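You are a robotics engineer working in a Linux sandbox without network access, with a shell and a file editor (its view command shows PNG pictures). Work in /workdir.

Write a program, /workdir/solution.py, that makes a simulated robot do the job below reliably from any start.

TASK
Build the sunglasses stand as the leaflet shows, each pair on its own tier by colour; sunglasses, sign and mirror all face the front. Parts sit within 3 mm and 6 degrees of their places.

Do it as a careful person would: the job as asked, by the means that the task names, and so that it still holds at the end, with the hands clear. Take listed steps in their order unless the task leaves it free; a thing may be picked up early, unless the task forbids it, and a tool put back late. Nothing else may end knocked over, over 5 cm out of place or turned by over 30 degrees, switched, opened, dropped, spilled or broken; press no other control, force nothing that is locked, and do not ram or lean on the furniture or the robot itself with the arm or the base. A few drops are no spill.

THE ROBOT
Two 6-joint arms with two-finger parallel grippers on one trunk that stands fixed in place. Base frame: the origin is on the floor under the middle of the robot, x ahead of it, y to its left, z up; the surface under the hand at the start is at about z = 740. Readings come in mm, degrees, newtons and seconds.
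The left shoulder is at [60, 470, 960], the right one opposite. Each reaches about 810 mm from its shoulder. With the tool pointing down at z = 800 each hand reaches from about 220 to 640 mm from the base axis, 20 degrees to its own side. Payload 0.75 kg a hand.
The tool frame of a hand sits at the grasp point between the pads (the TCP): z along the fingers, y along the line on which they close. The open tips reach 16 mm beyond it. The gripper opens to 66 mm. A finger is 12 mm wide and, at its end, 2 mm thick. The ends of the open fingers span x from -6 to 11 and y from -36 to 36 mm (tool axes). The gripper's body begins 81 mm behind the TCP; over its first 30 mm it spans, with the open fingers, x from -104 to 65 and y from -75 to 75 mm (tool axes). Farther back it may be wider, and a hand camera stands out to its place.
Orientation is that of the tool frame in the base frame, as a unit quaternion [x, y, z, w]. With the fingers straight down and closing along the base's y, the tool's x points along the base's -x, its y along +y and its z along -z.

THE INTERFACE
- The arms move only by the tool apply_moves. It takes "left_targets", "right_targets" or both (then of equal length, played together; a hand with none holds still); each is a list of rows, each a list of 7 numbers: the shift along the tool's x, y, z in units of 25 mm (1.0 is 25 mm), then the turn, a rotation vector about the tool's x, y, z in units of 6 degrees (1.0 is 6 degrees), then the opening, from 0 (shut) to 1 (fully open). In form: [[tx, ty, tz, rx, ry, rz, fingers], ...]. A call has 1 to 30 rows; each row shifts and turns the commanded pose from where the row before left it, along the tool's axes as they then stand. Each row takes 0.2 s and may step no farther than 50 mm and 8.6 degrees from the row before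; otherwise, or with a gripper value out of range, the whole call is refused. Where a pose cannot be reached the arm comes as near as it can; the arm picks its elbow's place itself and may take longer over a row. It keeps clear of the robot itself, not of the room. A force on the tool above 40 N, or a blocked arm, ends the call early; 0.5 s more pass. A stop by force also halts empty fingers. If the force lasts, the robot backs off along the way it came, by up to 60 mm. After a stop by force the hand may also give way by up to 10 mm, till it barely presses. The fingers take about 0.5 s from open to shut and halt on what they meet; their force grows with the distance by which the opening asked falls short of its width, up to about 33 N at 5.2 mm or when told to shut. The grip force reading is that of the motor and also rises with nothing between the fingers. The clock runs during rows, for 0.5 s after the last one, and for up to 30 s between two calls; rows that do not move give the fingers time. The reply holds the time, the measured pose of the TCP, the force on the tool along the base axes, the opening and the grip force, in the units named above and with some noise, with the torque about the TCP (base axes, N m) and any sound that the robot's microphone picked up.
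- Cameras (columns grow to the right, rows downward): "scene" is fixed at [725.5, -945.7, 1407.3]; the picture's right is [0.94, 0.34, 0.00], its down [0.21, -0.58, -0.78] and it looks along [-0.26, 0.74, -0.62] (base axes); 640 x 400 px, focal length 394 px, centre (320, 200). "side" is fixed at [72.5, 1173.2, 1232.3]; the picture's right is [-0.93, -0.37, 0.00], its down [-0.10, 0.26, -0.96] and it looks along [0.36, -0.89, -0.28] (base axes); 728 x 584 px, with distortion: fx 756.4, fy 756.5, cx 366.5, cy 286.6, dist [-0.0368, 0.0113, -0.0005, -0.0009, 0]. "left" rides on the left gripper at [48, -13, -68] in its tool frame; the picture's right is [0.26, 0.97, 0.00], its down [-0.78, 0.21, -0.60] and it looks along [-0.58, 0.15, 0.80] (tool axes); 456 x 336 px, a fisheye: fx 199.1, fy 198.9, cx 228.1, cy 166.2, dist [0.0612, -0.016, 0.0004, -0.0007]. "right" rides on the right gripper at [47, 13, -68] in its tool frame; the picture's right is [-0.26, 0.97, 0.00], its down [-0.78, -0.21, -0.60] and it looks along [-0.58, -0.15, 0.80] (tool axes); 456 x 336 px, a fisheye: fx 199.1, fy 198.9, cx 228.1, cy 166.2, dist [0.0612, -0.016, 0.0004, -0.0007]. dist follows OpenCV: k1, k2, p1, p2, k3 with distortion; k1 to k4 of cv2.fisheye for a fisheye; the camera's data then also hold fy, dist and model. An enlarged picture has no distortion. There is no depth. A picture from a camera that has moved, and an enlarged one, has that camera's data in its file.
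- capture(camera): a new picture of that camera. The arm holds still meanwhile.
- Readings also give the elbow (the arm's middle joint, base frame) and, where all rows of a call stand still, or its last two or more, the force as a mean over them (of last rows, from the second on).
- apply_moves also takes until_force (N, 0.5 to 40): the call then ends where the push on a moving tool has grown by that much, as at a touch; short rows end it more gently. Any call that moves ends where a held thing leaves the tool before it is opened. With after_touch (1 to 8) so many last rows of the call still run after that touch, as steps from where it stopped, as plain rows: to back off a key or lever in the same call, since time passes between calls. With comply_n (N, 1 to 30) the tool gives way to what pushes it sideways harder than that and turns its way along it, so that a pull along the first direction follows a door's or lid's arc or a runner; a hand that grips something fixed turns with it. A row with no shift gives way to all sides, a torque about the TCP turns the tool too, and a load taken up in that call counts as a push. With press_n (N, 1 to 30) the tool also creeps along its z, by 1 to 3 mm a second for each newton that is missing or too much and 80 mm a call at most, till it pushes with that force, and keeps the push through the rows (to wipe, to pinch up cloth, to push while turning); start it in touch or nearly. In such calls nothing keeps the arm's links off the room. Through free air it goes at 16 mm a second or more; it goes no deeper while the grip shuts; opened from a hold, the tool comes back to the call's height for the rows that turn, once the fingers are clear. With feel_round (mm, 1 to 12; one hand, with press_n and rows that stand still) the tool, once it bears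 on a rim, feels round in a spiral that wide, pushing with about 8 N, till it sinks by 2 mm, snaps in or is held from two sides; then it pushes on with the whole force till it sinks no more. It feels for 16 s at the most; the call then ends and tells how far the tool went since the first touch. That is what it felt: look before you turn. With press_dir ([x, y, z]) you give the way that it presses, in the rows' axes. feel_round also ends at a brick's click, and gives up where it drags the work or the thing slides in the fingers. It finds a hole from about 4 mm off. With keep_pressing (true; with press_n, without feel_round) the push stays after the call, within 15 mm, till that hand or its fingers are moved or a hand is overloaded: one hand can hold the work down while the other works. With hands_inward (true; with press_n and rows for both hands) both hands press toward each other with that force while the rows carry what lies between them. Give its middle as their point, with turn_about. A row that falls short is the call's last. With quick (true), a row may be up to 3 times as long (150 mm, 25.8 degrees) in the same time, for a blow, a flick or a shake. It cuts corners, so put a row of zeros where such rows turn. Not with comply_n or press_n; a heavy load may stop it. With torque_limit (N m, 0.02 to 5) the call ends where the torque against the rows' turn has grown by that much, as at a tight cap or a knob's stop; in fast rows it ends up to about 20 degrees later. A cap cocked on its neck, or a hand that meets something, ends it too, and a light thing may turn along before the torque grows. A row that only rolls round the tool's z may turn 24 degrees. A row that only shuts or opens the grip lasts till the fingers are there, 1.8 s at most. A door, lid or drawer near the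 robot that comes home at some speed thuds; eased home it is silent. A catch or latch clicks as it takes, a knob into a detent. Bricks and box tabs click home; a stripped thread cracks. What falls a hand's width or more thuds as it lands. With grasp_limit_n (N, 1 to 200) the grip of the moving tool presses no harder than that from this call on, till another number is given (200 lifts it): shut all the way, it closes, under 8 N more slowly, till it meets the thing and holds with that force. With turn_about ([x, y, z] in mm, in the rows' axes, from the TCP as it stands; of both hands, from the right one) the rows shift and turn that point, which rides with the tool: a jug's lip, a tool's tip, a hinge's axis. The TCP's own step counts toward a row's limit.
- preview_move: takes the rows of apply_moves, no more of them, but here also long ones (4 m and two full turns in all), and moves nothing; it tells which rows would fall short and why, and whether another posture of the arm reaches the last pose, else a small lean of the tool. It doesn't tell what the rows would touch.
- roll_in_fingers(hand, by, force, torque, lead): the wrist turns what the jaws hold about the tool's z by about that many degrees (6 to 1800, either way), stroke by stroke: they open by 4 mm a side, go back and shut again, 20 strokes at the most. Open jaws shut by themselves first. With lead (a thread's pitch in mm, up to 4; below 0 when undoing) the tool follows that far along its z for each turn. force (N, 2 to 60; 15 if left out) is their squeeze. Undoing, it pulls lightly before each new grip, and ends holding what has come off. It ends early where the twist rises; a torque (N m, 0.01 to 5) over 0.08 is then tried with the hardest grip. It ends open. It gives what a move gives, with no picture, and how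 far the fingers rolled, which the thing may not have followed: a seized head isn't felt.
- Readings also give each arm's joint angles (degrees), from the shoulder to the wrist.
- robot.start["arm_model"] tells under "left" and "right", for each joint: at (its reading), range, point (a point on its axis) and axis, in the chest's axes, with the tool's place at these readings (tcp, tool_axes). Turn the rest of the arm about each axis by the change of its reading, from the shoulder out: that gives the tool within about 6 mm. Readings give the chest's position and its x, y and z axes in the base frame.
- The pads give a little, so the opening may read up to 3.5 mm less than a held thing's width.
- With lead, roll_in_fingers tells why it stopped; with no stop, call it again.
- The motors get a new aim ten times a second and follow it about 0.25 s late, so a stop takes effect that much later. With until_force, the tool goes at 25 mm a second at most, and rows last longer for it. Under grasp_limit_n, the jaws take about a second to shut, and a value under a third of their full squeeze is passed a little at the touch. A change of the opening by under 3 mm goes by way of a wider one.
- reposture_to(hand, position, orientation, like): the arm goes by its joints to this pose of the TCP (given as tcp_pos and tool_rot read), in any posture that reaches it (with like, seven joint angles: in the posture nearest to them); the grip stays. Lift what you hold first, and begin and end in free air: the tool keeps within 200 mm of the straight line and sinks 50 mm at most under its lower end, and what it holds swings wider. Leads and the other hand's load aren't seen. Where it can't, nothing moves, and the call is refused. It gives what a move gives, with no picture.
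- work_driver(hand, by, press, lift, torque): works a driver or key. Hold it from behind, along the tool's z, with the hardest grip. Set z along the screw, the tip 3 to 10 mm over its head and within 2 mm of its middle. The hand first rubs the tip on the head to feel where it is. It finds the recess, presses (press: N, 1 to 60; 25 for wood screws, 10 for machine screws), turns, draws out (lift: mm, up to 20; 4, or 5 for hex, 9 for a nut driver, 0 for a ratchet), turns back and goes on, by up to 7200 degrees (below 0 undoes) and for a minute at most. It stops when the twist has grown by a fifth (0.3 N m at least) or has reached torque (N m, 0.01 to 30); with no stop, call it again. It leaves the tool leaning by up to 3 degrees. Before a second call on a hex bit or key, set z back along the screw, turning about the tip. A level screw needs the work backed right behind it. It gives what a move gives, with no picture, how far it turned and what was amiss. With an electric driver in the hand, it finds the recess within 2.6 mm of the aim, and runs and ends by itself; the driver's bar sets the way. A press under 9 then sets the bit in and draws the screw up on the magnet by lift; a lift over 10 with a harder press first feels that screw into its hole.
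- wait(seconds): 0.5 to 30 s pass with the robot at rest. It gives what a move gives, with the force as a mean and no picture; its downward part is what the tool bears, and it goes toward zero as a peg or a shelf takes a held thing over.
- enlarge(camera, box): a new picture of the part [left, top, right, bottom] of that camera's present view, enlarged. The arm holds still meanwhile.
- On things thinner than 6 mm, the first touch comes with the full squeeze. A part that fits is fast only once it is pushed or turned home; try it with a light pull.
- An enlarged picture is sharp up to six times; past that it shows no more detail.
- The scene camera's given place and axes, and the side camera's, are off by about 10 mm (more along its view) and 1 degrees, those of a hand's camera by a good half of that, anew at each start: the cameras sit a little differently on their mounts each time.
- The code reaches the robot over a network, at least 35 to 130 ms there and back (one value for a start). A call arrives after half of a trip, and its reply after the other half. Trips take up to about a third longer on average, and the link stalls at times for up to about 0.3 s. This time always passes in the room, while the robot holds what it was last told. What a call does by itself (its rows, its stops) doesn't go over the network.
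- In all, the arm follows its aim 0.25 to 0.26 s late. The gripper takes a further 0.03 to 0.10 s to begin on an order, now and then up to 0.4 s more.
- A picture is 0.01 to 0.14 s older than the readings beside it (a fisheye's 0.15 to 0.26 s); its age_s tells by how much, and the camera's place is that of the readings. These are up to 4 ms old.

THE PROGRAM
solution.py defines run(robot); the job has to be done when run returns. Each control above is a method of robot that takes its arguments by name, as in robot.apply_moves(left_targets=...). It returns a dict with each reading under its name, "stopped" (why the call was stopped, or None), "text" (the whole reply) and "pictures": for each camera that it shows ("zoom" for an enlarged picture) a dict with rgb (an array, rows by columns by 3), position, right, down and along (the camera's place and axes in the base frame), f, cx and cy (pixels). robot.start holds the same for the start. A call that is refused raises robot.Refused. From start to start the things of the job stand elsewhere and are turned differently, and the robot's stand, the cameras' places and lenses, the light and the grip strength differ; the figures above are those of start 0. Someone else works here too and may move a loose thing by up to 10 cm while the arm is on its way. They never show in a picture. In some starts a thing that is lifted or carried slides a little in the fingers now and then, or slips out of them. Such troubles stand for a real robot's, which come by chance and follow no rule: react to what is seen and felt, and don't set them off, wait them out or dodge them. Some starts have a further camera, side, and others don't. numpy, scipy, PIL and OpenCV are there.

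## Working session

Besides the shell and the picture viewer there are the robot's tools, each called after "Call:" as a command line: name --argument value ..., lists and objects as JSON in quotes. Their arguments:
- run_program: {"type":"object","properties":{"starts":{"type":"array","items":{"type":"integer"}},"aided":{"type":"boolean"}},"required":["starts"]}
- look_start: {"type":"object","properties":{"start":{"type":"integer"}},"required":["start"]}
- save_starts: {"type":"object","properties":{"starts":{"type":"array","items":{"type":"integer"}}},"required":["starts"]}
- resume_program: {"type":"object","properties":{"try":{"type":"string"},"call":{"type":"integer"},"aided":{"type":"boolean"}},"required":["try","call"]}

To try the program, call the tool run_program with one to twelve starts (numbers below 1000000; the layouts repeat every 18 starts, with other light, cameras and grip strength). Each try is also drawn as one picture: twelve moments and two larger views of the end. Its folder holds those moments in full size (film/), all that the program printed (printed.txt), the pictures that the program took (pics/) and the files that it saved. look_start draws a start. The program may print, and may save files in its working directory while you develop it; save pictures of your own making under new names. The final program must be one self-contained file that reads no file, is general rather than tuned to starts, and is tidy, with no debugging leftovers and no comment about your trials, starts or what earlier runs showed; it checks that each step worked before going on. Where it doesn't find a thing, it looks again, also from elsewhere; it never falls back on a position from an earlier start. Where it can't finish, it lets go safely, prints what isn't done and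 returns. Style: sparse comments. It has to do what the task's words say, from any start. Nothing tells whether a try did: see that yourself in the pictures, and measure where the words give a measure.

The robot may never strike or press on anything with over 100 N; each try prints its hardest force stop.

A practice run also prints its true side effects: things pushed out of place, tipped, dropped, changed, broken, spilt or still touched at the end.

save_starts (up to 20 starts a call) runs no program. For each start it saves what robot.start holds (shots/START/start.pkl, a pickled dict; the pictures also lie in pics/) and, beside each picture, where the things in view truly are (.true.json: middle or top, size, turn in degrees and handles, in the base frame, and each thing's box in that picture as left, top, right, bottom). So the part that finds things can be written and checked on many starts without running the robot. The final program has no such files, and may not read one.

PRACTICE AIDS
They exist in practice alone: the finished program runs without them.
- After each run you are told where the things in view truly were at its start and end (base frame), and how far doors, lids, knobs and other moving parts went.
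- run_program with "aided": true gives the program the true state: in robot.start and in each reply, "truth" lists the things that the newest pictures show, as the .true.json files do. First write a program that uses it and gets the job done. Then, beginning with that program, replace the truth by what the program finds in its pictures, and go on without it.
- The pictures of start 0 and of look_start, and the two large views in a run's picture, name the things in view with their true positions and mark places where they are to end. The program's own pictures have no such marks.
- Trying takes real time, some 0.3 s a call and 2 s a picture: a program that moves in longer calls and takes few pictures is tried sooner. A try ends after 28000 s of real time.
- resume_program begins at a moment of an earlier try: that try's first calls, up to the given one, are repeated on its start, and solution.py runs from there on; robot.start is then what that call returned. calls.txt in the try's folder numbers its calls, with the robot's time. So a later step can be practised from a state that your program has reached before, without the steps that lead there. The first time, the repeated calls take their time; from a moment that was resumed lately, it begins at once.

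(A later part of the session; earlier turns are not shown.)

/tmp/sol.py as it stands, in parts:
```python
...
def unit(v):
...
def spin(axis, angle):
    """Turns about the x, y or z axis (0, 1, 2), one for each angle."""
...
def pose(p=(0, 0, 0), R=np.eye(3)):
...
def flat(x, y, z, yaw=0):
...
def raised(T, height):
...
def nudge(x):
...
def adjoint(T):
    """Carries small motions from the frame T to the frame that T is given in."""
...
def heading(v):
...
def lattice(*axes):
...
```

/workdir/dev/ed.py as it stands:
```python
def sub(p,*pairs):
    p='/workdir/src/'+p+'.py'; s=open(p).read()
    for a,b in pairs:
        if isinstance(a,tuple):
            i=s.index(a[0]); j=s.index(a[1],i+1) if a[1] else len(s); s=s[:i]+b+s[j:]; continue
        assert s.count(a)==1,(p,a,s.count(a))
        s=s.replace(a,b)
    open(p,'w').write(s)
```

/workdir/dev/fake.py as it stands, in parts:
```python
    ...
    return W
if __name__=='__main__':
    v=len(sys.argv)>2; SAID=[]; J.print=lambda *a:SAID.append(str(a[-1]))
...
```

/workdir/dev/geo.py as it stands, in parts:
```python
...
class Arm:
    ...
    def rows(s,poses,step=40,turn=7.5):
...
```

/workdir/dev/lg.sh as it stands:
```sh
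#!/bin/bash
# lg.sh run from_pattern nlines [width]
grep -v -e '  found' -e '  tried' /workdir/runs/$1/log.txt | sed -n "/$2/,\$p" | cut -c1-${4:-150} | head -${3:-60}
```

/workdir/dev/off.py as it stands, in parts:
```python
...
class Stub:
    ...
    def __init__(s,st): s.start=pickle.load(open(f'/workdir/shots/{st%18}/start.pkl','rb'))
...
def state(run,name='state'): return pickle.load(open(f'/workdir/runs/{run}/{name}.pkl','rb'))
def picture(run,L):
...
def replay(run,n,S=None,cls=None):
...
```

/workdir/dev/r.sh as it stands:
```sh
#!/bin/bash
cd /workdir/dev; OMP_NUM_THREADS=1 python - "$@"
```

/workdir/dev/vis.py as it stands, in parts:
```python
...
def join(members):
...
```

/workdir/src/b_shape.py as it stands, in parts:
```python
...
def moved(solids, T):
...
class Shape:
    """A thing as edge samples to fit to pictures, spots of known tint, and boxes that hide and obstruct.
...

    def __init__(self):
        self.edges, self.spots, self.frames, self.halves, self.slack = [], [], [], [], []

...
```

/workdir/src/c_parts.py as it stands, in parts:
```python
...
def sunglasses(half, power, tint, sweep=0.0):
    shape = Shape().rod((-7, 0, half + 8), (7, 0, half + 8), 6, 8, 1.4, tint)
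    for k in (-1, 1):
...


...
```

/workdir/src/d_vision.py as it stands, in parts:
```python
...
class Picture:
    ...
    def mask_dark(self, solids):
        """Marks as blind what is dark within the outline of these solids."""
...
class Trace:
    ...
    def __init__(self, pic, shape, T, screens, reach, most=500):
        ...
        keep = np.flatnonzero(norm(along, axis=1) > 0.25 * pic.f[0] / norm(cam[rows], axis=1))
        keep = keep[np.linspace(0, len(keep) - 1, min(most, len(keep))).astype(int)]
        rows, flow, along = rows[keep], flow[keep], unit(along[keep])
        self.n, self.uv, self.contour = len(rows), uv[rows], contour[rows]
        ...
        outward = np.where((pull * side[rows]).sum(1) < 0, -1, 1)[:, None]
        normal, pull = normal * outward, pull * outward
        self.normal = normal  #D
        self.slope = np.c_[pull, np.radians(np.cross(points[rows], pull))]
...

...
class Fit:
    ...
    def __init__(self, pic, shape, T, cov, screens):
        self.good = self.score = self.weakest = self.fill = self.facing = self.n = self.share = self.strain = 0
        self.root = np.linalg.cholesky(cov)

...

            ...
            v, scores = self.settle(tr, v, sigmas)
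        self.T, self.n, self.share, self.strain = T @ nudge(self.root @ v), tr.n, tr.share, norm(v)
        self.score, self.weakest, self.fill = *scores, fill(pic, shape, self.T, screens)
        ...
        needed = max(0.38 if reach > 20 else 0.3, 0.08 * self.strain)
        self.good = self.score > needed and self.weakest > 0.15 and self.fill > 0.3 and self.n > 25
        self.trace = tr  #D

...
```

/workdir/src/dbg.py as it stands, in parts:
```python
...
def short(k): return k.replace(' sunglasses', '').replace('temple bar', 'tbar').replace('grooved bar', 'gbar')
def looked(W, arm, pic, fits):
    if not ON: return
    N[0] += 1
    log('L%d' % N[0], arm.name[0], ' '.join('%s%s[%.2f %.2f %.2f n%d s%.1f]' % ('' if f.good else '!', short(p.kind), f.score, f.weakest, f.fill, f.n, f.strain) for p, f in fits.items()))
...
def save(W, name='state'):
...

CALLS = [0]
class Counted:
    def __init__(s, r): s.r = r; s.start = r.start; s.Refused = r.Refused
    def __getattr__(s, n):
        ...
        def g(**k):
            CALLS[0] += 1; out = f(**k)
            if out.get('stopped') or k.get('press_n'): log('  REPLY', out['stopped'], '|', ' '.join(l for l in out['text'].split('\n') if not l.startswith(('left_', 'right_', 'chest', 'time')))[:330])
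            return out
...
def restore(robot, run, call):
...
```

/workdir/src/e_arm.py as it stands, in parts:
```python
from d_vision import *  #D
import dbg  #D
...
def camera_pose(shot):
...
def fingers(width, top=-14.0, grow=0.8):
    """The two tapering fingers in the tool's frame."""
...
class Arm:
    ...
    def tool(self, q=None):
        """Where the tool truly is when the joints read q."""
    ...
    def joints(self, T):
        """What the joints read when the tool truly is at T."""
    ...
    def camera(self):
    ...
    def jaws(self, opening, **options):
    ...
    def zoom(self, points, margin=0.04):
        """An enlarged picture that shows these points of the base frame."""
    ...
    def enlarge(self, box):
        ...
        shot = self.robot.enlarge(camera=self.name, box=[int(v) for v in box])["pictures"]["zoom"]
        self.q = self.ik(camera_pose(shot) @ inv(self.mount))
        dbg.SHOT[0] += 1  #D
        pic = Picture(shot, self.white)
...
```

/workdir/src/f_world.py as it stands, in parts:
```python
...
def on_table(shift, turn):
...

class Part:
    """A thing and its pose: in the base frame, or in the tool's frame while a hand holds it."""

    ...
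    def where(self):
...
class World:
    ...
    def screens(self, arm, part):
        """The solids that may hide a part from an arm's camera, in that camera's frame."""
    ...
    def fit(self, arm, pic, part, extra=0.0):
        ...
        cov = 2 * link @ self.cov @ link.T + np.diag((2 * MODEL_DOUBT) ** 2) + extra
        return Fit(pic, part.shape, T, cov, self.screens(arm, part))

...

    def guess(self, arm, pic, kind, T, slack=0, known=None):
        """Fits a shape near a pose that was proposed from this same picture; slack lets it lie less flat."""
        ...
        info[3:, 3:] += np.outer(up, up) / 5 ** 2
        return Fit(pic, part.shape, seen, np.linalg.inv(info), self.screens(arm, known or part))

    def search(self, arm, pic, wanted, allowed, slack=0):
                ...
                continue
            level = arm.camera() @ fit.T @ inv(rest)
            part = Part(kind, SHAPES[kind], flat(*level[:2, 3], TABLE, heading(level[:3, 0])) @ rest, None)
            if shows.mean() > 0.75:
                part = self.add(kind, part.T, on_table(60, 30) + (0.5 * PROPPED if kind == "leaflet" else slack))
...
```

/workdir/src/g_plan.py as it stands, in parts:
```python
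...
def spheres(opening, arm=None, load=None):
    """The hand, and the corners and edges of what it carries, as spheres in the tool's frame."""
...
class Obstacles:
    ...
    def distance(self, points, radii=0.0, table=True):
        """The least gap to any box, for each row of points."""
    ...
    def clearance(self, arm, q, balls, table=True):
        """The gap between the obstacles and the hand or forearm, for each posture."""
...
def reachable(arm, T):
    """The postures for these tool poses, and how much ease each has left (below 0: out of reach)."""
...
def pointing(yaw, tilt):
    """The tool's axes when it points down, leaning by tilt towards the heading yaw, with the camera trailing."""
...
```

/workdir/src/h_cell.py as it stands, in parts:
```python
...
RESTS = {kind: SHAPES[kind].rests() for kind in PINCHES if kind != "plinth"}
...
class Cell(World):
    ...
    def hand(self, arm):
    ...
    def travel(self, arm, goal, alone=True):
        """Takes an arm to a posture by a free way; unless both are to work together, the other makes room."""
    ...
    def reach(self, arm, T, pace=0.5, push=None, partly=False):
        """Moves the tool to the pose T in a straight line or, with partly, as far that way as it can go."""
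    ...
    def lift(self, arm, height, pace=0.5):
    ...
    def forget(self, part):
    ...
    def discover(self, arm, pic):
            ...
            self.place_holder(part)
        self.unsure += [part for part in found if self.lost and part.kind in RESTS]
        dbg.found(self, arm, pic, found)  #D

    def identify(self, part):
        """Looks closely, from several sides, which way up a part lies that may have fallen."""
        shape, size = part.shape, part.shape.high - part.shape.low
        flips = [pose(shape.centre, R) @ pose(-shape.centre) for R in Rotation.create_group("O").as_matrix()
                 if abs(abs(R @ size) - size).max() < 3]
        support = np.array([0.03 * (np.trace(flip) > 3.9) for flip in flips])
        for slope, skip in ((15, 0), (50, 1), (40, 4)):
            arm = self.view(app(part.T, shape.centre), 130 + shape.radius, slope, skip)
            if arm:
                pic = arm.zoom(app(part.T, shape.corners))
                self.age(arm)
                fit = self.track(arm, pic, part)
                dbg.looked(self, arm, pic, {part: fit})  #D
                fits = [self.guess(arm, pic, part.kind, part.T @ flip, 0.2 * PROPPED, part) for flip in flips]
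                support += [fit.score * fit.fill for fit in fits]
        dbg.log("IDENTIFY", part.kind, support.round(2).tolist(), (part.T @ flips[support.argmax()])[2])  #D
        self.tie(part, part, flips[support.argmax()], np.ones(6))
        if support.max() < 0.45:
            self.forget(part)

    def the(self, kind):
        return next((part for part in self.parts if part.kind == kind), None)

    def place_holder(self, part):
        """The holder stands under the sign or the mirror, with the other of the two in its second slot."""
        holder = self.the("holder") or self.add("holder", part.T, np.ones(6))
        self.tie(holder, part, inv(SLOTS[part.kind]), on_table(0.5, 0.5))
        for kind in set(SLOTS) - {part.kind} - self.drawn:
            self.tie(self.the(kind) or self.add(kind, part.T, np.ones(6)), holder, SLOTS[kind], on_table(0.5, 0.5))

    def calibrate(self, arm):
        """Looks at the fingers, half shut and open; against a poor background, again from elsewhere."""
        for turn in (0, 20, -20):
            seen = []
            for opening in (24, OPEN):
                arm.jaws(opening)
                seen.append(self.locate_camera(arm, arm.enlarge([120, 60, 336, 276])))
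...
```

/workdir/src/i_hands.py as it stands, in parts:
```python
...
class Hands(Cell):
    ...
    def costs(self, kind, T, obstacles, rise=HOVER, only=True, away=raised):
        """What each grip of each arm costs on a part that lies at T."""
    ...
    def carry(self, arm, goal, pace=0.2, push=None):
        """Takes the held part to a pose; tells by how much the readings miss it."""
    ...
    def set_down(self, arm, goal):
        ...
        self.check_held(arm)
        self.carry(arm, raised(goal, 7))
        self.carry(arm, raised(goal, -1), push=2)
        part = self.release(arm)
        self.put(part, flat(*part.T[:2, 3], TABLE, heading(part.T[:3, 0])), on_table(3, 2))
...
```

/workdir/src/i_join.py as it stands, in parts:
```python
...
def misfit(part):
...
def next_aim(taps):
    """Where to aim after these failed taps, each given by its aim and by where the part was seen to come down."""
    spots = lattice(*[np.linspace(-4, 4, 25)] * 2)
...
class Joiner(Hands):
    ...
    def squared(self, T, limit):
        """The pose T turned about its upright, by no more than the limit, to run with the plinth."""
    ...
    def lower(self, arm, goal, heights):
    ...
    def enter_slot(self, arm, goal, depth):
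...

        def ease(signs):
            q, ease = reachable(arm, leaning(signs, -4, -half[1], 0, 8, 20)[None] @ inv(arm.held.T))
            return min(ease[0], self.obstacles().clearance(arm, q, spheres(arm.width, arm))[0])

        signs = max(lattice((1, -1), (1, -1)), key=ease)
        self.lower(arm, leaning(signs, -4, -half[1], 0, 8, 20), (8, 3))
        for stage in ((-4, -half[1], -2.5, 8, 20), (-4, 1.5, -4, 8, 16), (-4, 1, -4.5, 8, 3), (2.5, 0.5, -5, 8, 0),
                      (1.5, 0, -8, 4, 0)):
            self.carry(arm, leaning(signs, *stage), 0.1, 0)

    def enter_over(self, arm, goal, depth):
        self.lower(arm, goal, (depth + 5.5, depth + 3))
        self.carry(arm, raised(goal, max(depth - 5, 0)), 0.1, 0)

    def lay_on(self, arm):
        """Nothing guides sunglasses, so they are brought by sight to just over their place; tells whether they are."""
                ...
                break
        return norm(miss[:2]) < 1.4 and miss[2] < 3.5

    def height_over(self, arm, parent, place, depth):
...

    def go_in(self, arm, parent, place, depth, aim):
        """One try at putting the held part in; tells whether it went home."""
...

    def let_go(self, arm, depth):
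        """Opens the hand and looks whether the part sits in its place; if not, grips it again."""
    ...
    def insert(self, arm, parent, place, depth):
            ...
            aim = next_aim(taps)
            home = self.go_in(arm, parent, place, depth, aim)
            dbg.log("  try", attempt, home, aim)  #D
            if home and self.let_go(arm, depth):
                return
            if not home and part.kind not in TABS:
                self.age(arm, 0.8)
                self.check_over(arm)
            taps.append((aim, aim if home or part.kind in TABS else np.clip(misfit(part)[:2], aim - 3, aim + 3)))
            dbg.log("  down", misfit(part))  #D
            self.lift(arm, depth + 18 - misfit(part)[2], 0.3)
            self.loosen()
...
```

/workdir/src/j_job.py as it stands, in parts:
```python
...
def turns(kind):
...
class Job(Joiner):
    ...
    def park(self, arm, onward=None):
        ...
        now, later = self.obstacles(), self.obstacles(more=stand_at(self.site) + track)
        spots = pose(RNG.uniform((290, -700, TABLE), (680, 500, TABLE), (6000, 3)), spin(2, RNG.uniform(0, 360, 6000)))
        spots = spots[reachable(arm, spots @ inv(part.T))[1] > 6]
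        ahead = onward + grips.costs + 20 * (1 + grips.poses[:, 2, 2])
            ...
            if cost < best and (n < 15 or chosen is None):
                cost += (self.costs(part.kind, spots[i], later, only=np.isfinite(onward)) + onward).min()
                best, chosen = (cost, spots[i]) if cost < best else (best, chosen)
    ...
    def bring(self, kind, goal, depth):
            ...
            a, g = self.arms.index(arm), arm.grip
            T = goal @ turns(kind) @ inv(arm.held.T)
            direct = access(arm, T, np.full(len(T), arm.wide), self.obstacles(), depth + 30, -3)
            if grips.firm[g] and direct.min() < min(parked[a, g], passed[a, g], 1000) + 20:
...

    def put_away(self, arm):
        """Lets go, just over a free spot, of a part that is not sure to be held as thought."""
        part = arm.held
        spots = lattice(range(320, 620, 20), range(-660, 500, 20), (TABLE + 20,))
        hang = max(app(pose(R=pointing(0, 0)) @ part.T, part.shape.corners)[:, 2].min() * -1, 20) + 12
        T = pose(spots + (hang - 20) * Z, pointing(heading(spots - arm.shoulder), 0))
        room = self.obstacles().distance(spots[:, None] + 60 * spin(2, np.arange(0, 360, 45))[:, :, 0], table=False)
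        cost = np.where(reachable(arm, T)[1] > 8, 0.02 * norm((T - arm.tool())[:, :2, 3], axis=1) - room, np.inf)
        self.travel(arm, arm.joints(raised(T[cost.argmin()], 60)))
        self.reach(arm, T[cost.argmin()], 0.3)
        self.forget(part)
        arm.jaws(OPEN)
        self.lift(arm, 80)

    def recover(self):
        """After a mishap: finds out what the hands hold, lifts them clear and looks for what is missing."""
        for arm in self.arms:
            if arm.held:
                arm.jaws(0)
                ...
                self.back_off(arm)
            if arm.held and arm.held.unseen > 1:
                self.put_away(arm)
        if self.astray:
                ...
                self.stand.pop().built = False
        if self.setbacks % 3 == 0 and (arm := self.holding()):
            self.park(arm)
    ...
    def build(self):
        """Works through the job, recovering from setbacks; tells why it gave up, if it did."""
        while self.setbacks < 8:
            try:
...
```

```bash
cd /workdir; f=runs/028_start123/log.txt; awk '/GRASP post/{n++} n==2||n==3' $f | grep -v tried | cut -c1-150 | head -18; echo; dev/lg.sh 028_start123 "GRASP mirror" 22 140; echo; dev/lg.sh 028_start121 "GRASP yellow" 16 150
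```

```text
 404 GRASP post left 30 [411.9 148.  740. ] tilt 18.0 skew 0 at [ 0.  0. 40.]
 409 L67 l post[0.46 0.43 0.89 n188 s2.1]
 411 L68 l !post[0.32 0.23 0.96 n219 s2.0]
 411   forget post [411.8 148.3 740. ]
 411 TROUBLE the post is not where it was
 415 L69 l post[0.52 0.51 0.86 n259 s1.0] post[0.62 0.59 0.95 n274 s0.4] holder[0.60 0.51 0.94 n179 s1.1] mirror[0.48 0.36 0.90 n158 s0.3] beam[0.62 0
 416   found post[412. 149.] 0.58
 418 L70 l post[0.48 0.45 0.91 n308 s1.0]
 420 L71 l post[0.48 0.46 0.98 n305 s0.7]
 422 L72 l post[0.49 0.45 0.98 n305 s0.5]
 422 IDENTIFY post [0.45, 0.45, 1.39, 1.42] [ -0.    0.    1.  740.6]
 422 CHECKPOINT 274 post
 423 GRASP post left 30 [412.3 148.9 740.6] tilt 18.0 skew 0 at [ 0.  0. 40.]
 427 L73 l post[0.44 0.42 0.93 n188 s0.7]
 430 L74 l !post[0.35 0.32 0.93 n219 s2.0]
 430   forget post [412.4 148.7 740.1]
 430 TROUBLE the post is not where it was
 433 L75 l post[0.56 0.51 0.86 n254 s0.6] post[0.62 0.56 0.98 n221 s0.2] holder[0.60 0.50 0.88 n181 s1.0] mirror[0.48 0.37 0.90 n164 s0.3] beam[0.62 0

1192 GRASP mirror left 66 [510.7 280.  758. ] tilt 54.0 skew 0 at [ 0.  0. 50.]
1196 L197 l mirror[0.68 0.50 0.94 n96 s0.8] holder[0.46 0.47 0.84 n48 s0.8]
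1199 L198 l mirror[0.65 0.50 0.95 n108 s0.6] holder[0.44 0.42 0.61 n73 s0.7]
1199   at grip [-0.7  1.1  1.6]
1200   at grip [-1.1 -1.3 -0.9]
1200   width 5.0 6.2
1203 L199 l mirror[0.62 0.50 0.95 n61 s0.4] holder[0.53 0.45 0.90 n44 s0.3]
1203   held [1.7 0.1 0.6 0.1 0.3 0. ]
1207 L200 l mirror[0.54 0.49 0.95 n63 s0.5] cap[0.71 0.57 0.94 n123 s0.3] !post[0.00 0.00 0.00 n0 s0.0] pink[0.58 0.57 0.85 n179 s1.0] !gbar
1209   carry   [-0.9  1.1 -3.3 -0.1  0.5  0.7] [-7.8  7.  -5.4]
1210   carry   [ 0.1  2.  -0.9 -0.1  0.3  0.5] [ 8.8 -8.7  3.5]
1211 L201 l mirror[0.47 0.46 0.95 n59 s0.1] !cap[0.72 0.50 0.75 n11 s0.2] !post[0.00 0.00 0.00 n0 s0.0] pink[0.58 0.47 0.77 n240 s1.1] !beam
1211 CHECKPOINT 739 enter
1215   carry   [ 2.9 -0.3 -2.4 -0.3  0.2 -0. ] [ 5.3 -7.8  1.9]
1215   carry   [-0.5  0.9  3.4  0.2 -0.3  0.3] [ 6.7 -9.3  3.8]
1216   carry   [-1.2  0.1  1.6  0.1  0.1 -0. ] [-6.2  7.8 -5.1]
1218   carry   [-0.6  0.3  1.7  0.2 -0.   0.1] [-2.5  3.  -1.7]
1219   carry T [-0.7  0.9  0.7  0.3  0.1  0.3] [ 6.2 -9.4  4.3]
1224   carry T [-0.8 -0.4  1.   0.3  0.3  0.1] [-5.4  7.8 -4.2]
1235   carry T [-0.3 -1.1  0.3  0.4 -0.  -0.2] [-7.1  8.5 -5.7]
1235 TROUBLE out of the left arm's reach
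1239 CHECKPOINT 748 mirror

 329 GRASP yellow sunglasses left 45 [364.1 378.4 740. ] tilt 9.0 skew 0 at [ 0.   0.  29.5]
 333 L52 l !yellow[0.37 0.29 0.69 n500 s0.8] holder[0.44 0.38 0.93 n158 s1.1] mirror[0.79 0.65 0.80 n85 s0.9]
 333   forget yellow sunglasses [363.9 378.4 740. ]
 333 TROUBLE the yellow sunglasses is not where it was
 336 L53 l holder[0.44 0.42 0.98 n108 s0.8] mirror[0.43 0.41 0.93 n109 s0.4] post[0.77 0.54 0.97 n60 s0.4] teal[0.59 0.52 0.72 n399 s2.6] pink[0.56 0.
 339 L54 l yellow[0.36 0.24 0.75 n500 s1.3]
 341 L55 l !yellow[0.21 0.08 0.28 n500 s2.4]
 343 L56 l !yellow[0.20 0.08 0.31 n500 s2.3]
 343 IDENTIFY yellow sunglasses [0.08, 0.35, 0.07, 0.6] [ -0.    0.1  -1.  800.5]
 343 CHECKPOINT 210 yellow sunglasses
 343 GRASP yellow sunglasses left 100 [362.4 379.6 800.5] tilt 4.0 skew 0 at [-69.5  70.   32.5]
 347 L57 l !yellow[0.30 0.16 0.81 n500 s2.8] holder[0.54 0.46 0.95 n168 s1.1] mirror[0.58 0.38 0.62 n74 s0.6]
 347   forget yellow sunglasses [362.4 379.6 800.6]
 347 TROUBLE the yellow sunglasses is not where it was
 349 L58 l holder[0.47 0.44 0.96 n111 s0.6] mirror[0.46 0.44 0.92 n91 s0.3] teal[0.60 0.53 0.64 n392 s2.2] pink[0.59 0.52 0.41 n89 s0.4]
 352 L59 l yellow[0.38 0.26 0.50 n500 s1.3]
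```

```bash
cd /workdir; python dev/mo.py 028_start123 3 1 67 68 201; cp v/m.jpg v/a.jpg; python dev/mo.py 028_start121 3 1 52 54 59; python - <<'EOF'
import cv2,numpy as np
cv2.imwrite('/workdir/v/m.jpg',np.vstack([cv2.imread('/workdir/v/a.jpg'),cv2.imread('/workdir/v/m.jpg')]))
EOF
dev/lg.sh 028_start118 "GRASP sign" 52 130 | grep -v -e "at grip" -e CHECK
```

```text
  83 GRASP sign left 222 [612.7 178.7 758. ] tilt 18.0 skew 0 at [-31.   0.  17.]
  90 L15 l sign[0.79 0.51 0.97 n96 s0.5] holder[0.48 0.49 0.67 n53 s0.3]
  92 L16 l sign[0.73 0.56 0.54 n115 s1.4] holder[0.46 0.46 0.59 n47 s0.8]
  94   width 3.6 5
  97 L17 l sign[0.51 0.47 0.54 n128 s0.7] mirror[0.39 0.36 0.95 n50 s0.8] holder[0.51 0.50 0.78 n47 s0.4]
  97   held [-0.6  0.1 -2.3 -0.3 -0.  -0.1]
  97 PASS sign left 271 gap 18.0 [338.3  91.6 863.3] at [ 0.  0. 19.]
 100 L18 l sign[0.48 0.44 0.39 n129 s0.4] teal[0.65 0.51 0.81 n90 s0.6] post[0.73 0.57 0.93 n64 s0.4]
 105 L19 r sign[0.58 0.40 0.91 n175 s1.0] teal[0.50 0.42 0.97 n500 s1.1] pink[0.65 0.46 0.91 n149 s1.5]
 108 L20 r sign[0.54 0.48 0.91 n173 s2.1] teal[0.46 0.45 0.92 n500 s2.0] pink[0.67 0.54 0.91 n178 s0.3]
 111   width 3.9 5
 118 L21 r sign[0.50 0.39 0.35 n117 s0.8] teal[0.48 0.47 0.97 n494 s2.3] post[0.82 0.63 0.99 n48 s0.5] pink[0.65 0.56 0.92 n202 s0
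 119 PASS sign right 166 gap 21.0 [ 427.2 -147.4 1074. ] at [-26.   -2.5   9. ]
 123 L22 r sign[0.46 0.38 0.41 n117 s0.3] teal[0.69 0.63 0.82 n431 s1.3] yellow[0.61 0.56 0.69 n273 s0.3]
 129 L23 l sign[0.77 0.62 0.94 n119 s0.5] tbar[0.69 0.63 0.95 n142 s0.7]
 131 L24 l sign[0.76 0.58 0.88 n115 s1.5] tbar[0.68 0.64 0.96 n167 s1.0]
 134   width 36.7 38
 141 L25 l sign[0.62 0.42 0.71 n87 s1.0] tbar[0.73 0.68 0.96 n227 s0.9]
 142 PASS sign left 42 gap 10.0 [ 365.1   -1.9 1029.4] at [ 0.  0. 19.]
 145 L26 l !sign[0.38 0.38 0.06 n96 s0.8] post[0.55 0.45 0.99 n191 s1.0] gbar[0.83 0.58 0.75 n31 s0.4]
 146 TROUBLE the sign does not show in the hand
 148 PASS sign left 42 gap 10.0 [ 296.2   11.3 1145.1] at [ 0.  0. 19.]
 151 L27 l !sign[0.42 0.41 0.07 n82 s0.9] plinth[0.64 0.57 0.96 n308 s1.7] gbar[0.68 0.61 0.93 n202 s0.8] post[0.65 0.62 0.93 n228
 151 TROUBLE the sign does not show in the hand
 155   forget sign [342.8 317.6 778. ]
 159 L28 l yellow[0.70 0.66 0.56 n500 s1.0] teal[0.53 0.50 0.80 n349 s1.2] pink[0.53 0.44 0.73 n230 s1.1] post[0.72 0.52 0.98 n59 
 163 L29 l sign[0.84 0.61 0.99 n148 s0.7]
 165 L30 l sign[0.65 0.50 0.84 n195 s1.2]
 167 L31 l sign[0.72 0.56 0.91 n195 s1.9]
 167 IDENTIFY sign [0.83, 2.03, 0.82, 2.06] [  0.    1.   -0.  742.4]
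 168 GRASP sign left 360 [338.2 322.1 742.4] tilt -1.0 skew 0 at [26.   2.5  9. ]
 171 L32 l sign[0.87 0.56 0.99 n122 s0.9]
 174 L33 l sign[0.83 0.63 0.99 n130 s0.9]
 175   width 36.8 38
 178 L34 l sign[0.85 0.66 0.99 n103 s0.2]
 178   held [ 0.2  0.   0.6  0.  -0.2 -0.1]
 178 PASS sign left 28 gap 19.0 [364.6 123.3 944.5] at [ 0.  0. 19.]
 183 L35 l sign[0.85 0.67 0.99 n103 s0.3] teal[0.61 0.55 0.75 n278 s0.8] plinth[0.66 0.60 0.98 n287 s0.5] post[0.67 0.57 0.88 n70 
 189 L36 r sign[0.74 0.41 0.96 n83 s2.5] teal[0.64 0.63 0.71 n295 s1.8]
 192 L37 r sign[0.49 0.44 0.86 n151 s2.1] teal[0.67 0.64 0.71 n239 s1.5]
 194   width 4.9 5
 200 L38 r sign[0.56 0.51 0.94 n85 s0.9] teal[0.69 0.65 0.74 n250 s1.0]
 208 L39 r sign[0.45 0.39 0.72 n82 s0.6] plinth[0.76 0.70 0.90 n226 s0.9]
 210   carry   [-1.4  0.4 -0.9  0.3 -0.1 -0. ] [-7.3 -4.7  1. ]
 211   carry   [ 0.4 -0.7  0.6 -0.1 -0.  -0.2] [-3.  -2.5  1.3]
```

View /workdir/v/m.jpg

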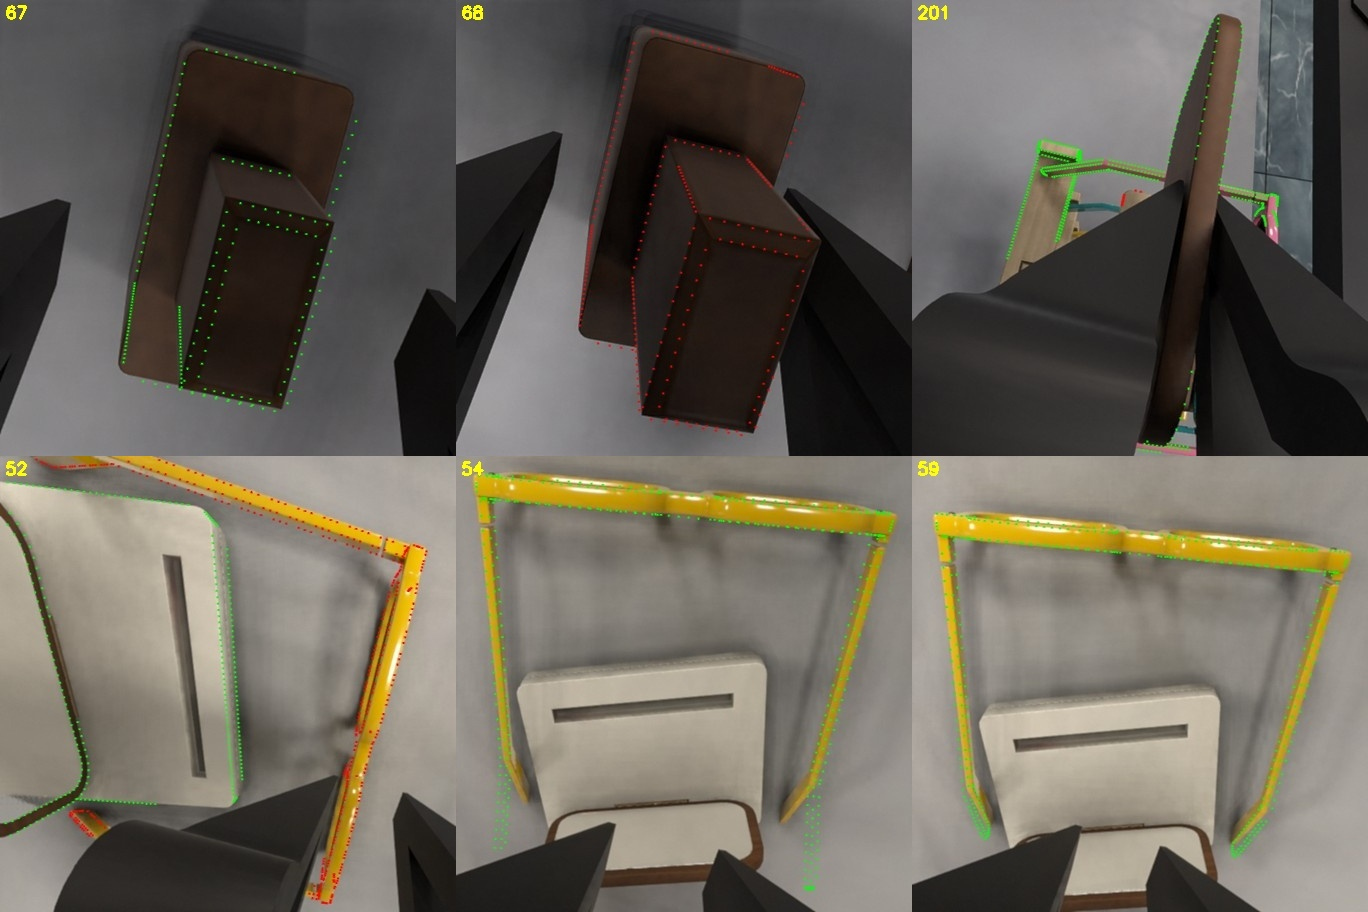

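```bash
cd /workdir/dev; grep -B12 -A9 -m1 STOP ../runs/028_start111/log.txt | grep -v -e tried -e found | cut -c1-190; ./r.sh <<'EOF'
from off import *
from j_job import *
W=dbg.restore(None,'028_start123',739); arm=W.arms[1]; print(arm.q, arm.limits.tolist(), arm.crook, arm.cal[OFFSET])
goal=arm.held.parent.T@arm.held.place; half=TABS['mirror']; depth=10
def leaning(signs, x, y, z, pitch, roll):
    corner = np.r_[signs * half, -depth]
    R = spin(1, signs[0] * np.degrees(pitch / half[0] / 2)) @ spin(0, -signs[1] * roll)
    return goal @ pose(np.r_[signs * (half + [x, y]), z], R) @ pose(-corner)
for s in lattice((1,-1),(1,-1)):
    T=np.array([leaning(s,*st) for st in ((-4, -half[1], 0, 8, 20),(-4, -half[1], -2.5, 8, 20), (-4, 1.5, -4, 8, 16), (-4, 1, -4.5, 8, 3), (2.5, 0.5, -5, 8, 0),(1.5, 0, -8, 4, 0),(0,0,-10,0,0))])
    q,e=reachable(arm,T@inv(arm.held.T)); print(s,e.round(),q[e.argmin()].round())
EOF
```

```text
 118 GRASP grooved bar right 101 [628.  -44.7 740. ] tilt -45.0 skew 35 at [0. 0. 9.]
 125 L25 r gbar[0.52 0.49 0.98 n396 s0.8]
 128 L26 r gbar[0.51 0.24 0.96 n467 s0.8]
 128   at grip [-0.7  1.2 -0.3]
 129   width 23.1 24
 132 L27 r gbar[0.57 0.54 0.96 n176 s0.3]
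 132   held [-1.1 -0.1 -0.6  0.5  0.2 -0.3]
 133 PARK grooved bar [ 619.3 -492.1] 23
 137 L28 r gbar[0.54 0.50 0.94 n183 s0.2] !tbar[0.00 0.00 0.00 n0 s0.0]
 138   carry   [ 2.3 -1.6 -2.5 -0.4 -0.4 -0.2] [-4.5  1.3  2.8]
 139   carry T [ 0.   0.6  2.   0.   0.1 -0.2] [-7.2 -0.1  8. ]
 140   REPLY stopped in row 1 (right hand): the force on the tool passed its limit at 40 N (the readings are from after the stop); the commanded pose is now the measured one | right joints a
 140 STOP stopped in row 1 (right hand): the force on the tool passed its limit at 40 N (the readings are from after the stop); the commanded pose is now the measured one []
 141 L29 r gbar[0.61 0.57 0.97 n346 s0.3]
 142 CHECKPOINT 80 sign
 142 GRASP sign left 20 [489.3 340.9 757.5] tilt -0.0 skew 0 at [ 0.  0. 19.]
 147 L30 l sign[0.77 0.58 0.97 n61 s1.2] holder[0.51 0.49 0.81 n47 s0.7] mirror[0.74 0.50 0.87 n43 s0.7]
 149 L31 l sign[0.72 0.38 0.97 n68 s2.2] holder[0.46 0.44 0.74 n34 s1.6]
 150   at grip [ 0.8  0.  -0.5]
 151   width 3.9 5
 154 L32 l sign[0.57 0.44 0.83 n102 s0.9] mirror[0.60 0.50 0.90 n72 s1.3] holder[0.55 0.50 0.92 n36 s0.8]
 154   held [ 2.9 -0.1 -1.5 -0.1  0.  -0.1]
[ -46.19   27.05   51.97  -41.74   65.1  -128.26] [[-175.0, 175.0], [-104.0, 71.5], [2.0, 178.0], [-175.0, 175.0], [-105.0, 126.0], [-175.0, 175.0]] 11.235891964920253 [ 0.01 -0.56  0.53  0.97  1.04  1.87]
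[1. 1.] [-18. -18. -18. -18. -18.  15.  29.] [ -45.   49.   11.  -41.   96. -157.]
[ 1. -1.] [ 25.  26.  22.   3. -15.  15.  29.] [ -50.   45.   15.  -28.   88. -144.]
[-1.  1.] [24. 25. 28. 40. 40. 37. 29.] [ -39.   33.   54.  -67.   71. -124.]
[-1. -1.] [21. 20. 24. 37. 40. 37. 29.] [-49.  12.  86. -65.  34. -87.]
```

```bash
cd /workdir; python - <<'EOF'
import glob,re,numpy as np
num=lambda s:[float(x) for x in re.findall(r'-?\d+\.?\d*',s)]
for f in sorted(glob.glob('runs/02[78]_*/log.txt')):
    kind=None;seq=[];last=None;over=None;pre=None
    for l in open(f):
        if 'GRASP' in l or 'TROUBLE' in l:
            if len(seq)>1 and any('o(' in s for s in seq): print(f[14:17],kind,' '.join(seq[:5]),'...'+seq[-1] if len(seq)>5 else '')
            seq=[]; kind=l.split()[2][:2]+('L' if ' left ' in l else 'R')
        elif 'carry   ' in l: last=num(l.split('carry')[1])[:2]; pre=None
        elif 'carry T' in l and pre is None: pre=last
        elif ' over ' in l: over=num(l.split('array')[-1])[:3]
        elif ' try ' in l:
            aim=num(l.split('[')[1]); d=np.add(aim,pre or [0,0])
            seq.append('%s(%.1f,%.1f)'%('+' if 'True' in l else '-',*d)+(' o(%.1f,%.1f)'%tuple(over[:2]) if over and 'False' in l else '')); over=None
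EOF
```

```text
90/ teR +(-0.3,0.7) -(-0.3,-0.3) o(1.8,-0.8) +(-1.4,-0.5) 
111 teR +(-0.1,0.2) -(-0.1,0.9) o(1.3,2.5) +(0.8,1.1) 
115 teR -(-0.4,0.7) -(1.4,-1.5) o(-1.3,0.4) +(0.7,-1.0) 
116 grR -(-0.7,0.2) o(0.0,2.7) -(1.1,1.1) o(1.1,3.0) -(1.5,2.9) o(0.9,3.1) -(2.7,3.1) o(1.5,4.1) -(2.6,3.3) o(1.9,4.0) ...-(3.8,1.7) o(1.6,3.6)
116 thR -(0.2,0.2) o(0.5,-5.0) -(1.9,-0.1) +(2.0,-0.3) -(0.5,-0.7) o(2.6,-2.4) -(-0.3,0.6) ...-(-0.2,2.9)
124 teR -(0.6,-0.1) o(1.8,-1.5) +(-1.2,1.1) 
```

```bash
cd /workdir/dev; ./r.sh <<'EOF'
from ed import sub
sub('e_arm',("        self.q = self.ik(camera_pose(shot) @ inv(self.mount))\n",""))
sub('b_shape',("""    def __init__(self):
        self.edges,""","""    def __init__(self, rough=0.14):
        self.rough = rough
        self.edges,"""))
sub('c_parts',("    shape = Shape().rod((-7,","    shape = Shape(0.25).rod((-7,"))
sub('d_vision',
("""        keep = keep[np.linspace(0, len(keep) - 1, min(most, len(keep))).astype(int)]
""","""        self.extent = stride * abs(shape.edges[rows[keep], 14]).sum()
        keep = keep[np.linspace(0, len(keep) - 1, min(most, len(keep))).astype(int)]
"""),
("""        normal, pull = normal * outward, pull * outward
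""","""        coarse = np.hypot(1, shape.rough * norm(pull, axis=1, keepdims=True))  # close by, the model's flaws show
        normal, along, pull = normal * outward * coarse, along * coarse, pull * outward / coarse
"""),
("self.good = self.score = self.weakest = self.fill = self.facing = self.n = self.share = self.strain = 0",
 "self.good = self.score = self.weakest = self.fill = self.facing = self.n = self.extent = self.strain = 0"),
("self.T, self.n, self.share, self.strain = T @ nudge(self.root @ v), tr.n, tr.share, norm(v)","self.T, self.n, self.extent, self.strain = T @ nudge(self.root @ v), tr.n, tr.extent, norm(v)"),
("""        self.good = self.score > needed and self.weakest > 0.15 and self.fill > 0.3 and self.n > 25
""","""        shaded = not shape.plain and self.weakest > 0.3 and self.strain < 2
        self.good = self.score > needed and self.weakest > 0.15 and (self.fill > 0.3 or shaded) and self.n > 25
"""))
sub('f_world',
("""class Part:""",'''def lying(T, rest):
    """The pose near T in which a part lies on the table in this way."""
    level = T @ inv(rest)
    return flat(*level[:2, 3], TABLE, heading(level[:3, 0])) @ rest


class Part:'''),
("""            level = arm.camera() @ fit.T @ inv(rest)
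            part = Part(kind, SHAPES[kind], flat(*level[:2, 3], TABLE, heading(level[:3, 0])) @ rest, None)
""","""            part = Part(kind, SHAPES[kind], lying(arm.camera() @ fit.T, rest), None)
"""),
("def guess(self, arm, pic, kind, T, slack=0, known=None):","def guess(self, arm, pic, kind, T, slack):"),
("self.screens(arm, known or part))","self.screens(arm, part))"))
sub('h_cell',
(("    def identify(self, part):","    def the(self"),'''    def identify(self, part):
        """Looks closely, from several sides, which way up a part lies that may have fallen, and whether it lies flat."""
        kind, shape, size = part.kind, part.shape, part.shape.high - part.shape.low
        flipped = [part.T @ pose(shape.centre, R) @ pose(-shape.centre) for R in Rotation.create_group("O").as_matrix()
                   if abs(abs(R @ size) - size).max() < 3 and (shape.period == 360 or R[0].sum() > 0)]

        def height(T):
            return app(T, shape.corners)[:, 2].min() - TABLE
        poses = [lying(T, rest) for T in flipped for rest in (np.eye(4), *RESTS[kind]) if abs(rest[2, 2] - T[2, 2]) < 0.4
                 and max(rest[2, :3] @ T[2, :3], (rest @ HALF_TURN)[2, :3] @ T[2, :3] * (shape.period == 180)) > 0.9]
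        level = np.arange(len(poses) + len(flipped)) < len(poses)
        poses += [raised(T, max(-height(T), 0)) for T in flipped]
        doubts = [on_table(7, 5) + PROPPED * (not flat) for flat in level]
        evidence, scores = np.zeros((2, len(poses)))
        for slope, skip in ((15, 0), (50, 1), (40, 4)):
            if not (arm := self.view(app(part.T, shape.centre), 130 + shape.radius, slope, skip)):
                continue
            pic = arm.zoom(app(part.T, shape.corners), 0.08)
            self.age(arm)
            self.parts.remove(part)
            for i, T in enumerate(poses):
                root = adjoint(inv(T) @ pose(app(T, shape.centre))) * doubts[i]
                fit = self.fit(arm, pic, Part(kind, shape, T, None), root @ root.T)
                if fit.good and height(arm.camera() @ fit.T) > -3.5:
                    poses[i], doubts[i] = arm.camera() @ fit.T, 0.4 * doubts[i]
                    evidence[i] += (fit.score - 0.2) * fit.fill * np.sqrt(fit.extent) * (1 if level[i] else 0.9)
                    scores[i] = max(scores[i], fit.score)
            self.parts.append(part)
            best = evidence.argmax()
            self.put(part, poses[best], doubts[best] + 1)
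            dbg.looked(self, arm, pic, {part: self.fit(arm, pic, part)})  #D
        dbg.log("IDENTIFY", kind, evidence, level.sum(), scores.round(2).tolist(), part.T[2])  #D
        if scores.max() < 0.42:
            self.forget(part)

'''),
("        self.unsure += [part for part in found if self.lost and part.kind in RESTS]\n",
 "        self.unsure += [part for part in found if self.lost and part.kind in RESTS\n                        and not (part.kind in SLOTS and part.T[2, 2] > 0.9)]\n"))
sub('i_hands',
("""        self.carry(arm, raised(goal, 7))
        self.carry(arm, raised(goal, -1), push=2)
""","""        self.carry(arm, raised(goal, 6))
        self.carry(arm, goal, push=0)
"""))
sub('i_join',
("""failed taps, each given by its aim and by where the part was seen to come down""","""failed taps, each given by its aim and by where the part came down"""),
(("        def ease(signs):","    def lay_on"),'''        def ease(signs):
            q, ease = reachable(arm, np.array([leaning(signs, *stage) for stage in stages]) @ inv(arm.held.T))
            return min(ease.min(), self.obstacles().clearance(arm, q[:1], spheres(arm.width, arm))[0])

        stages = ((-4, -half[1], 0, 8, 20), (-4, -half[1], -2.5, 8, 20), (-4, 1.5, -4, 8, 16), (-4, 1, -4.5, 8, 3),
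                  (2.5, 0.5, -5, 8, 0), (1.5, 0, -8, 4, 0))
        signs = max(lattice((1, -1), (1, -1)), key=ease)
        self.lower(arm, leaning(signs, *stages[0]), (8, 3))
        for stage in stages[1:]:
            self.carry(arm, leaning(signs, *stage), 0.1, 0)

'''),
(("    def go_in(self","    def let_go"),'''    def press_home(self, arm, depth):
        """Follows up a part that has touched down; tells whether it went home."""
        part = arm.held
        parent, place = part.parent, part.place
        if misfit(part)[2] > max(depth - 2.5, 3):
            return False
        goal = self.squared(self.squared(parent.T, 1.5 * ("bar" in part.kind)) @ place, 1)
        for push in (1, 3, 5):
            if self.carry(arm, goal, 0.12, push)[2] < 2:
                break
        height = self.height_over(arm, parent, place, depth) if "bar" in part.kind else misfit(part)[2]
        dbg.log("  home %.1f" % height)  #D
        return height < 4

    def go_in(self, arm, depth, aim):
        """One try at putting the held part in; tells whether it went home, and where it came down."""
        part = arm.held
        goal = self.squared(part.parent.T @ part.place, 0.4)
        if "sunglasses" in part.kind:
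            self.lower(arm, goal, (10, 6.5))
            return self.lay_on(arm), aim
        if part.kind in TABS:
            self.enter_slot(arm, goal @ pose((*aim, 0)), depth)
            return self.press_home(arm, depth), aim
        if "bar" in part.kind:  # a beam that tips takes its tenon outward
            goal = goal @ pose(0.4 * unit(part.place[:3, 3] * Y) @ part.place[:3, :3])
        self.lower(arm, goal @ pose((*aim, 0)), (depth + 5.5, depth + 3))
        down = (inv(goal) @ part.where())[:2, 3]
        self.carry(arm, raised(goal @ pose((*aim, 0)), max(depth - 5, 0)), 0.1, 0)
        return self.press_home(arm, depth), down

'''),
("""            home = self.go_in(arm, parent, place, depth, aim)
            dbg.log("  try", attempt, home, aim)  #D
""","""            home, down = self.go_in(arm, depth, aim)
            dbg.log("  try", attempt, home, aim, down)  #D
"""),
("""            if not home and part.kind not in TABS:
                self.age(arm, 0.8)
                self.check_over(arm)
            taps.append((aim, aim if home or part.kind in TABS else np.clip(misfit(part)[:2], aim - 3, aim + 3)))
            dbg.log("  down", misfit(part))  #D
""","""            taps.append((aim, down))
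"""),
("""        return norm(miss[:2]) < 1.4 and miss[2] < 3.5
""","""        return norm(miss[:2]) < 2 and miss[2] < 3.5
"""))
sub('j_job',
("""        spots = pose(RNG.uniform((290, -700, TABLE), (680, 500, TABLE), (6000, 3)), spin(2, RNG.uniform(0, 360, 6000)))
""","""        tips = spheres(arm.wide)[:2 * len(FINGER)]
        z = TABLE + max(1 - (app(inv(part.T), tips[:, :3])[:, 2] - 1.25 * tips[:, 3]).min(), 0)
        spots = pose(RNG.uniform((290, -700, z), (680, 500, z), (6000, 3)), spin(2, RNG.uniform(0, 360, 6000)))
"""),
("cost += (self.costs(part.kind, spots[i], later, only=np.isfinite(onward)) + onward).min()","cost += (self.costs(part.kind, raised(spots[i], TABLE - z), later, only=np.isfinite(onward)) + onward).min()"),
("            T = goal @ turns(kind) @ inv(arm.held.T)\n","            T = raised(goal, 2.5) @ turns(kind) @ inv(arm.held.T)\n"),
(("    def put_away(self","    def recover"),'''    def put_away(self, arm):
        """Lets go of the held part just over a free spot, however it is held."""
        part, obstacles = arm.held, self.obstacles()
        spots = lattice(range(320, 620, 20), range(-660, 500, 20), (TABLE,))
        down = pose(spots, pointing(heading(spots - arm.shoulder), 0))
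        hang = max(TABLE - app(down[0] @ part.T, part.shape.corners)[:, 2].min(), 16)
        T = raised(down, hang + (12 if part.unseen else 4))
        q, ease = reachable(arm, T)
        room = obstacles.distance(app(T, part.shape.radius * lattice((-1, 0, 1), (-1, 0, 1), (0,))), 20, False)
        room = np.minimum(room, obstacles.clearance(arm, q, self.hand(arm), False))
        T = T[np.where(ease > 8, 0.02 * norm((T - arm.tool())[:, :2, 3], axis=1) - room, np.inf).argmin()]
        self.travel(arm, arm.joints(raised(T, 60)))
        self.reach(arm, T, 0.3)
        self.forget(part)
        arm.jaws(OPEN)
        self.lift(arm, 80)

'''),
("            if arm.held and arm.held.unseen > 1:\n","            if arm.held and (arm.held.unseen > 1 or self.setbacks == 5):\n"),
("        if self.setbacks % 3 == 0 and (arm := self.holding()):","        if self.setbacks == 3 and (arm := self.holding()):"),
("        while self.setbacks < 8:","        while self.setbacks < 9:"))
sub('dbg',("            CALLS[0] += 1; out = f(**k)\n","            if time.time() - T0 > LIMIT[0]: save(JOB[0]); raise SystemExit('time limit')\n            CALLS[0] += 1; out = f(**k)\n"),
("CALLS = [0]\n","CALLS = [0]; LIMIT = [2400]; JOB = [None]\n"),
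("def looked(W, arm, pic, fits):\n","def looked(W, arm, pic, fits):\n    JOB[0] = W\n"))
EOF
cat > ident.py <<'EOF'
from off import *
import j_job as J
def test(run,n,kind):
    S=state(run); W,arm,pic=replay(run,n,S); L={l['n']:l for l in S['looks']}
    part=min([p for p in W.parts if p.kind==kind and not p.built],key=lambda p:norm(app(inv(L[n]['C']),p.T[:3,3])[:2])); it=iter(range(n,n+3))
    def view(*a):
        k=next(it); l=L[k]; arm=[a for a in W.arms if a.name==l['arm']][0]; arm.mount=l['eye']; arm.q=arm.ik(l['C']@inv(l['eye'])); arm.width=l['width']
        pic=picture(run,l); pic.mask_dark(moved(fingers(arm.width,-60,3).screen,inv(arm.eye()))); arm.zoom=lambda *a:pic; return arm
    W.view=view; t=time.time(); print(run,part.T[2],end=' '); W.identify(part); print('   %.1fs'%(time.time()-t),part.T[:3,3])
if __name__=='__main__':
    for a in (('028_start115',117,'beam'),('028_start116',108,'beam'),('028_start124',74,'beam'),('028_start121',54,'yellow sunglasses'),('028_start123',70,'post'),('028_start118',29,'sign')): test(*a)
    for run,n in (('028_start123',68),('028_start123',67),('028_start121',52),('028_start118',26),('028_start116',126),('028_start111',85)):
        W,arm,pic=replay(run,n); S=state(run); l=[l for l in S['looks'] if l['n']==n][0]; out=''
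        for p,(k,T,h,b,sc) in zip(W.parts,l['parts']):
            if sc[1]>100 or h: f=W.fit(arm,pic,p); out+=' %s %.2f->%.2f(%d)'%(dbg.short(k),sc[0],f.score,f.good)
        print(run,n,out)
EOF
OMP_NUM_THREADS=1 python ident.py
```

```text
028_start115 [ -0.05   0.01  -1.   750.27] IDENTIFY beam [23.73  0.   21.29  0.  ] 2 [0.6, 0.0, 0.59, 0.0] [  0.     0.01   1.   738.09]
   0.9s [ 317.45 -399.31  738.09]
028_start116 [  0.    -0.     1.   739.99] IDENTIFY beam [ 0.   18.14  5.33  4.2 ] 2 [0.0, 0.57, 0.42, 0.43] [  0.    -0.02   1.   738.88]
   0.8s [ 365.79 -255.15  738.88]
028_start124 [ -0.     0.02  -1.   748.84] IDENTIFY beam [25.01  0.   22.51  0.  ] 2 [0.66, 0.0, 0.68, 0.0] [ -0.     0.01   1.   739.33]
   0.9s [ 418.13 -272.01  739.33]
028_start121 [ -0.03   0.09  -1.   800.52] IDENTIFY yellow sunglasses [0. 0. 0. 0. 0. 0. 0. 0.] 4 [0.0, 0.0, 0.0, 0.0, 0.0, 0.0, 0.0, 0.0] [  0.   0.   1. 740.]
  forget yellow sunglasses [497.43 368.83 740.  ]
   1.6s [497.43 368.83 740.  ]
028_start123 [  0.    -0.     1.   740.04] IDENTIFY post [8.47 0.   7.74] 1 [0.76, 0.0, 0.77] [ -0.     0.     1.   740.75]
   0.8s [540.32  98.73 740.75]
028_start118 [  0.01   1.     0.01 741.91] IDENTIFY sign [0. 0. 0. 0. 0. 0. 0. 0.] 4 [0.0, 0.0, 0.0, 0.0, 0.0, 0.0, 0.0, 0.0] [  0.   -1.    0.  742.5]
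  forget sign [328.71 306.76 742.5 ]
   1.2s [328.71 306.76 742.5 ]
028_start123 68  post 0.32->0.36(0)
028_start123 67  post 0.46->0.51(1)
028_start121 52  yellow 0.37->0.16(0) holder 0.44->0.02(0)
028_start118 26  post 0.55->0.55(1) sign 0.38->0.44(1)
028_start116 126  yellow 0.61->0.62(1) gbar 0.64->0.65(1) beam 0.40->0.43(1) gbar 0.61->0.64(1)
028_start111 85  yellow 0.50->0.48(1) plinth 0.53->0.15(0) gbar 0.47->0.06(0) tbar 0.67->0.02(0) beam 0.61->0.07(0)
```

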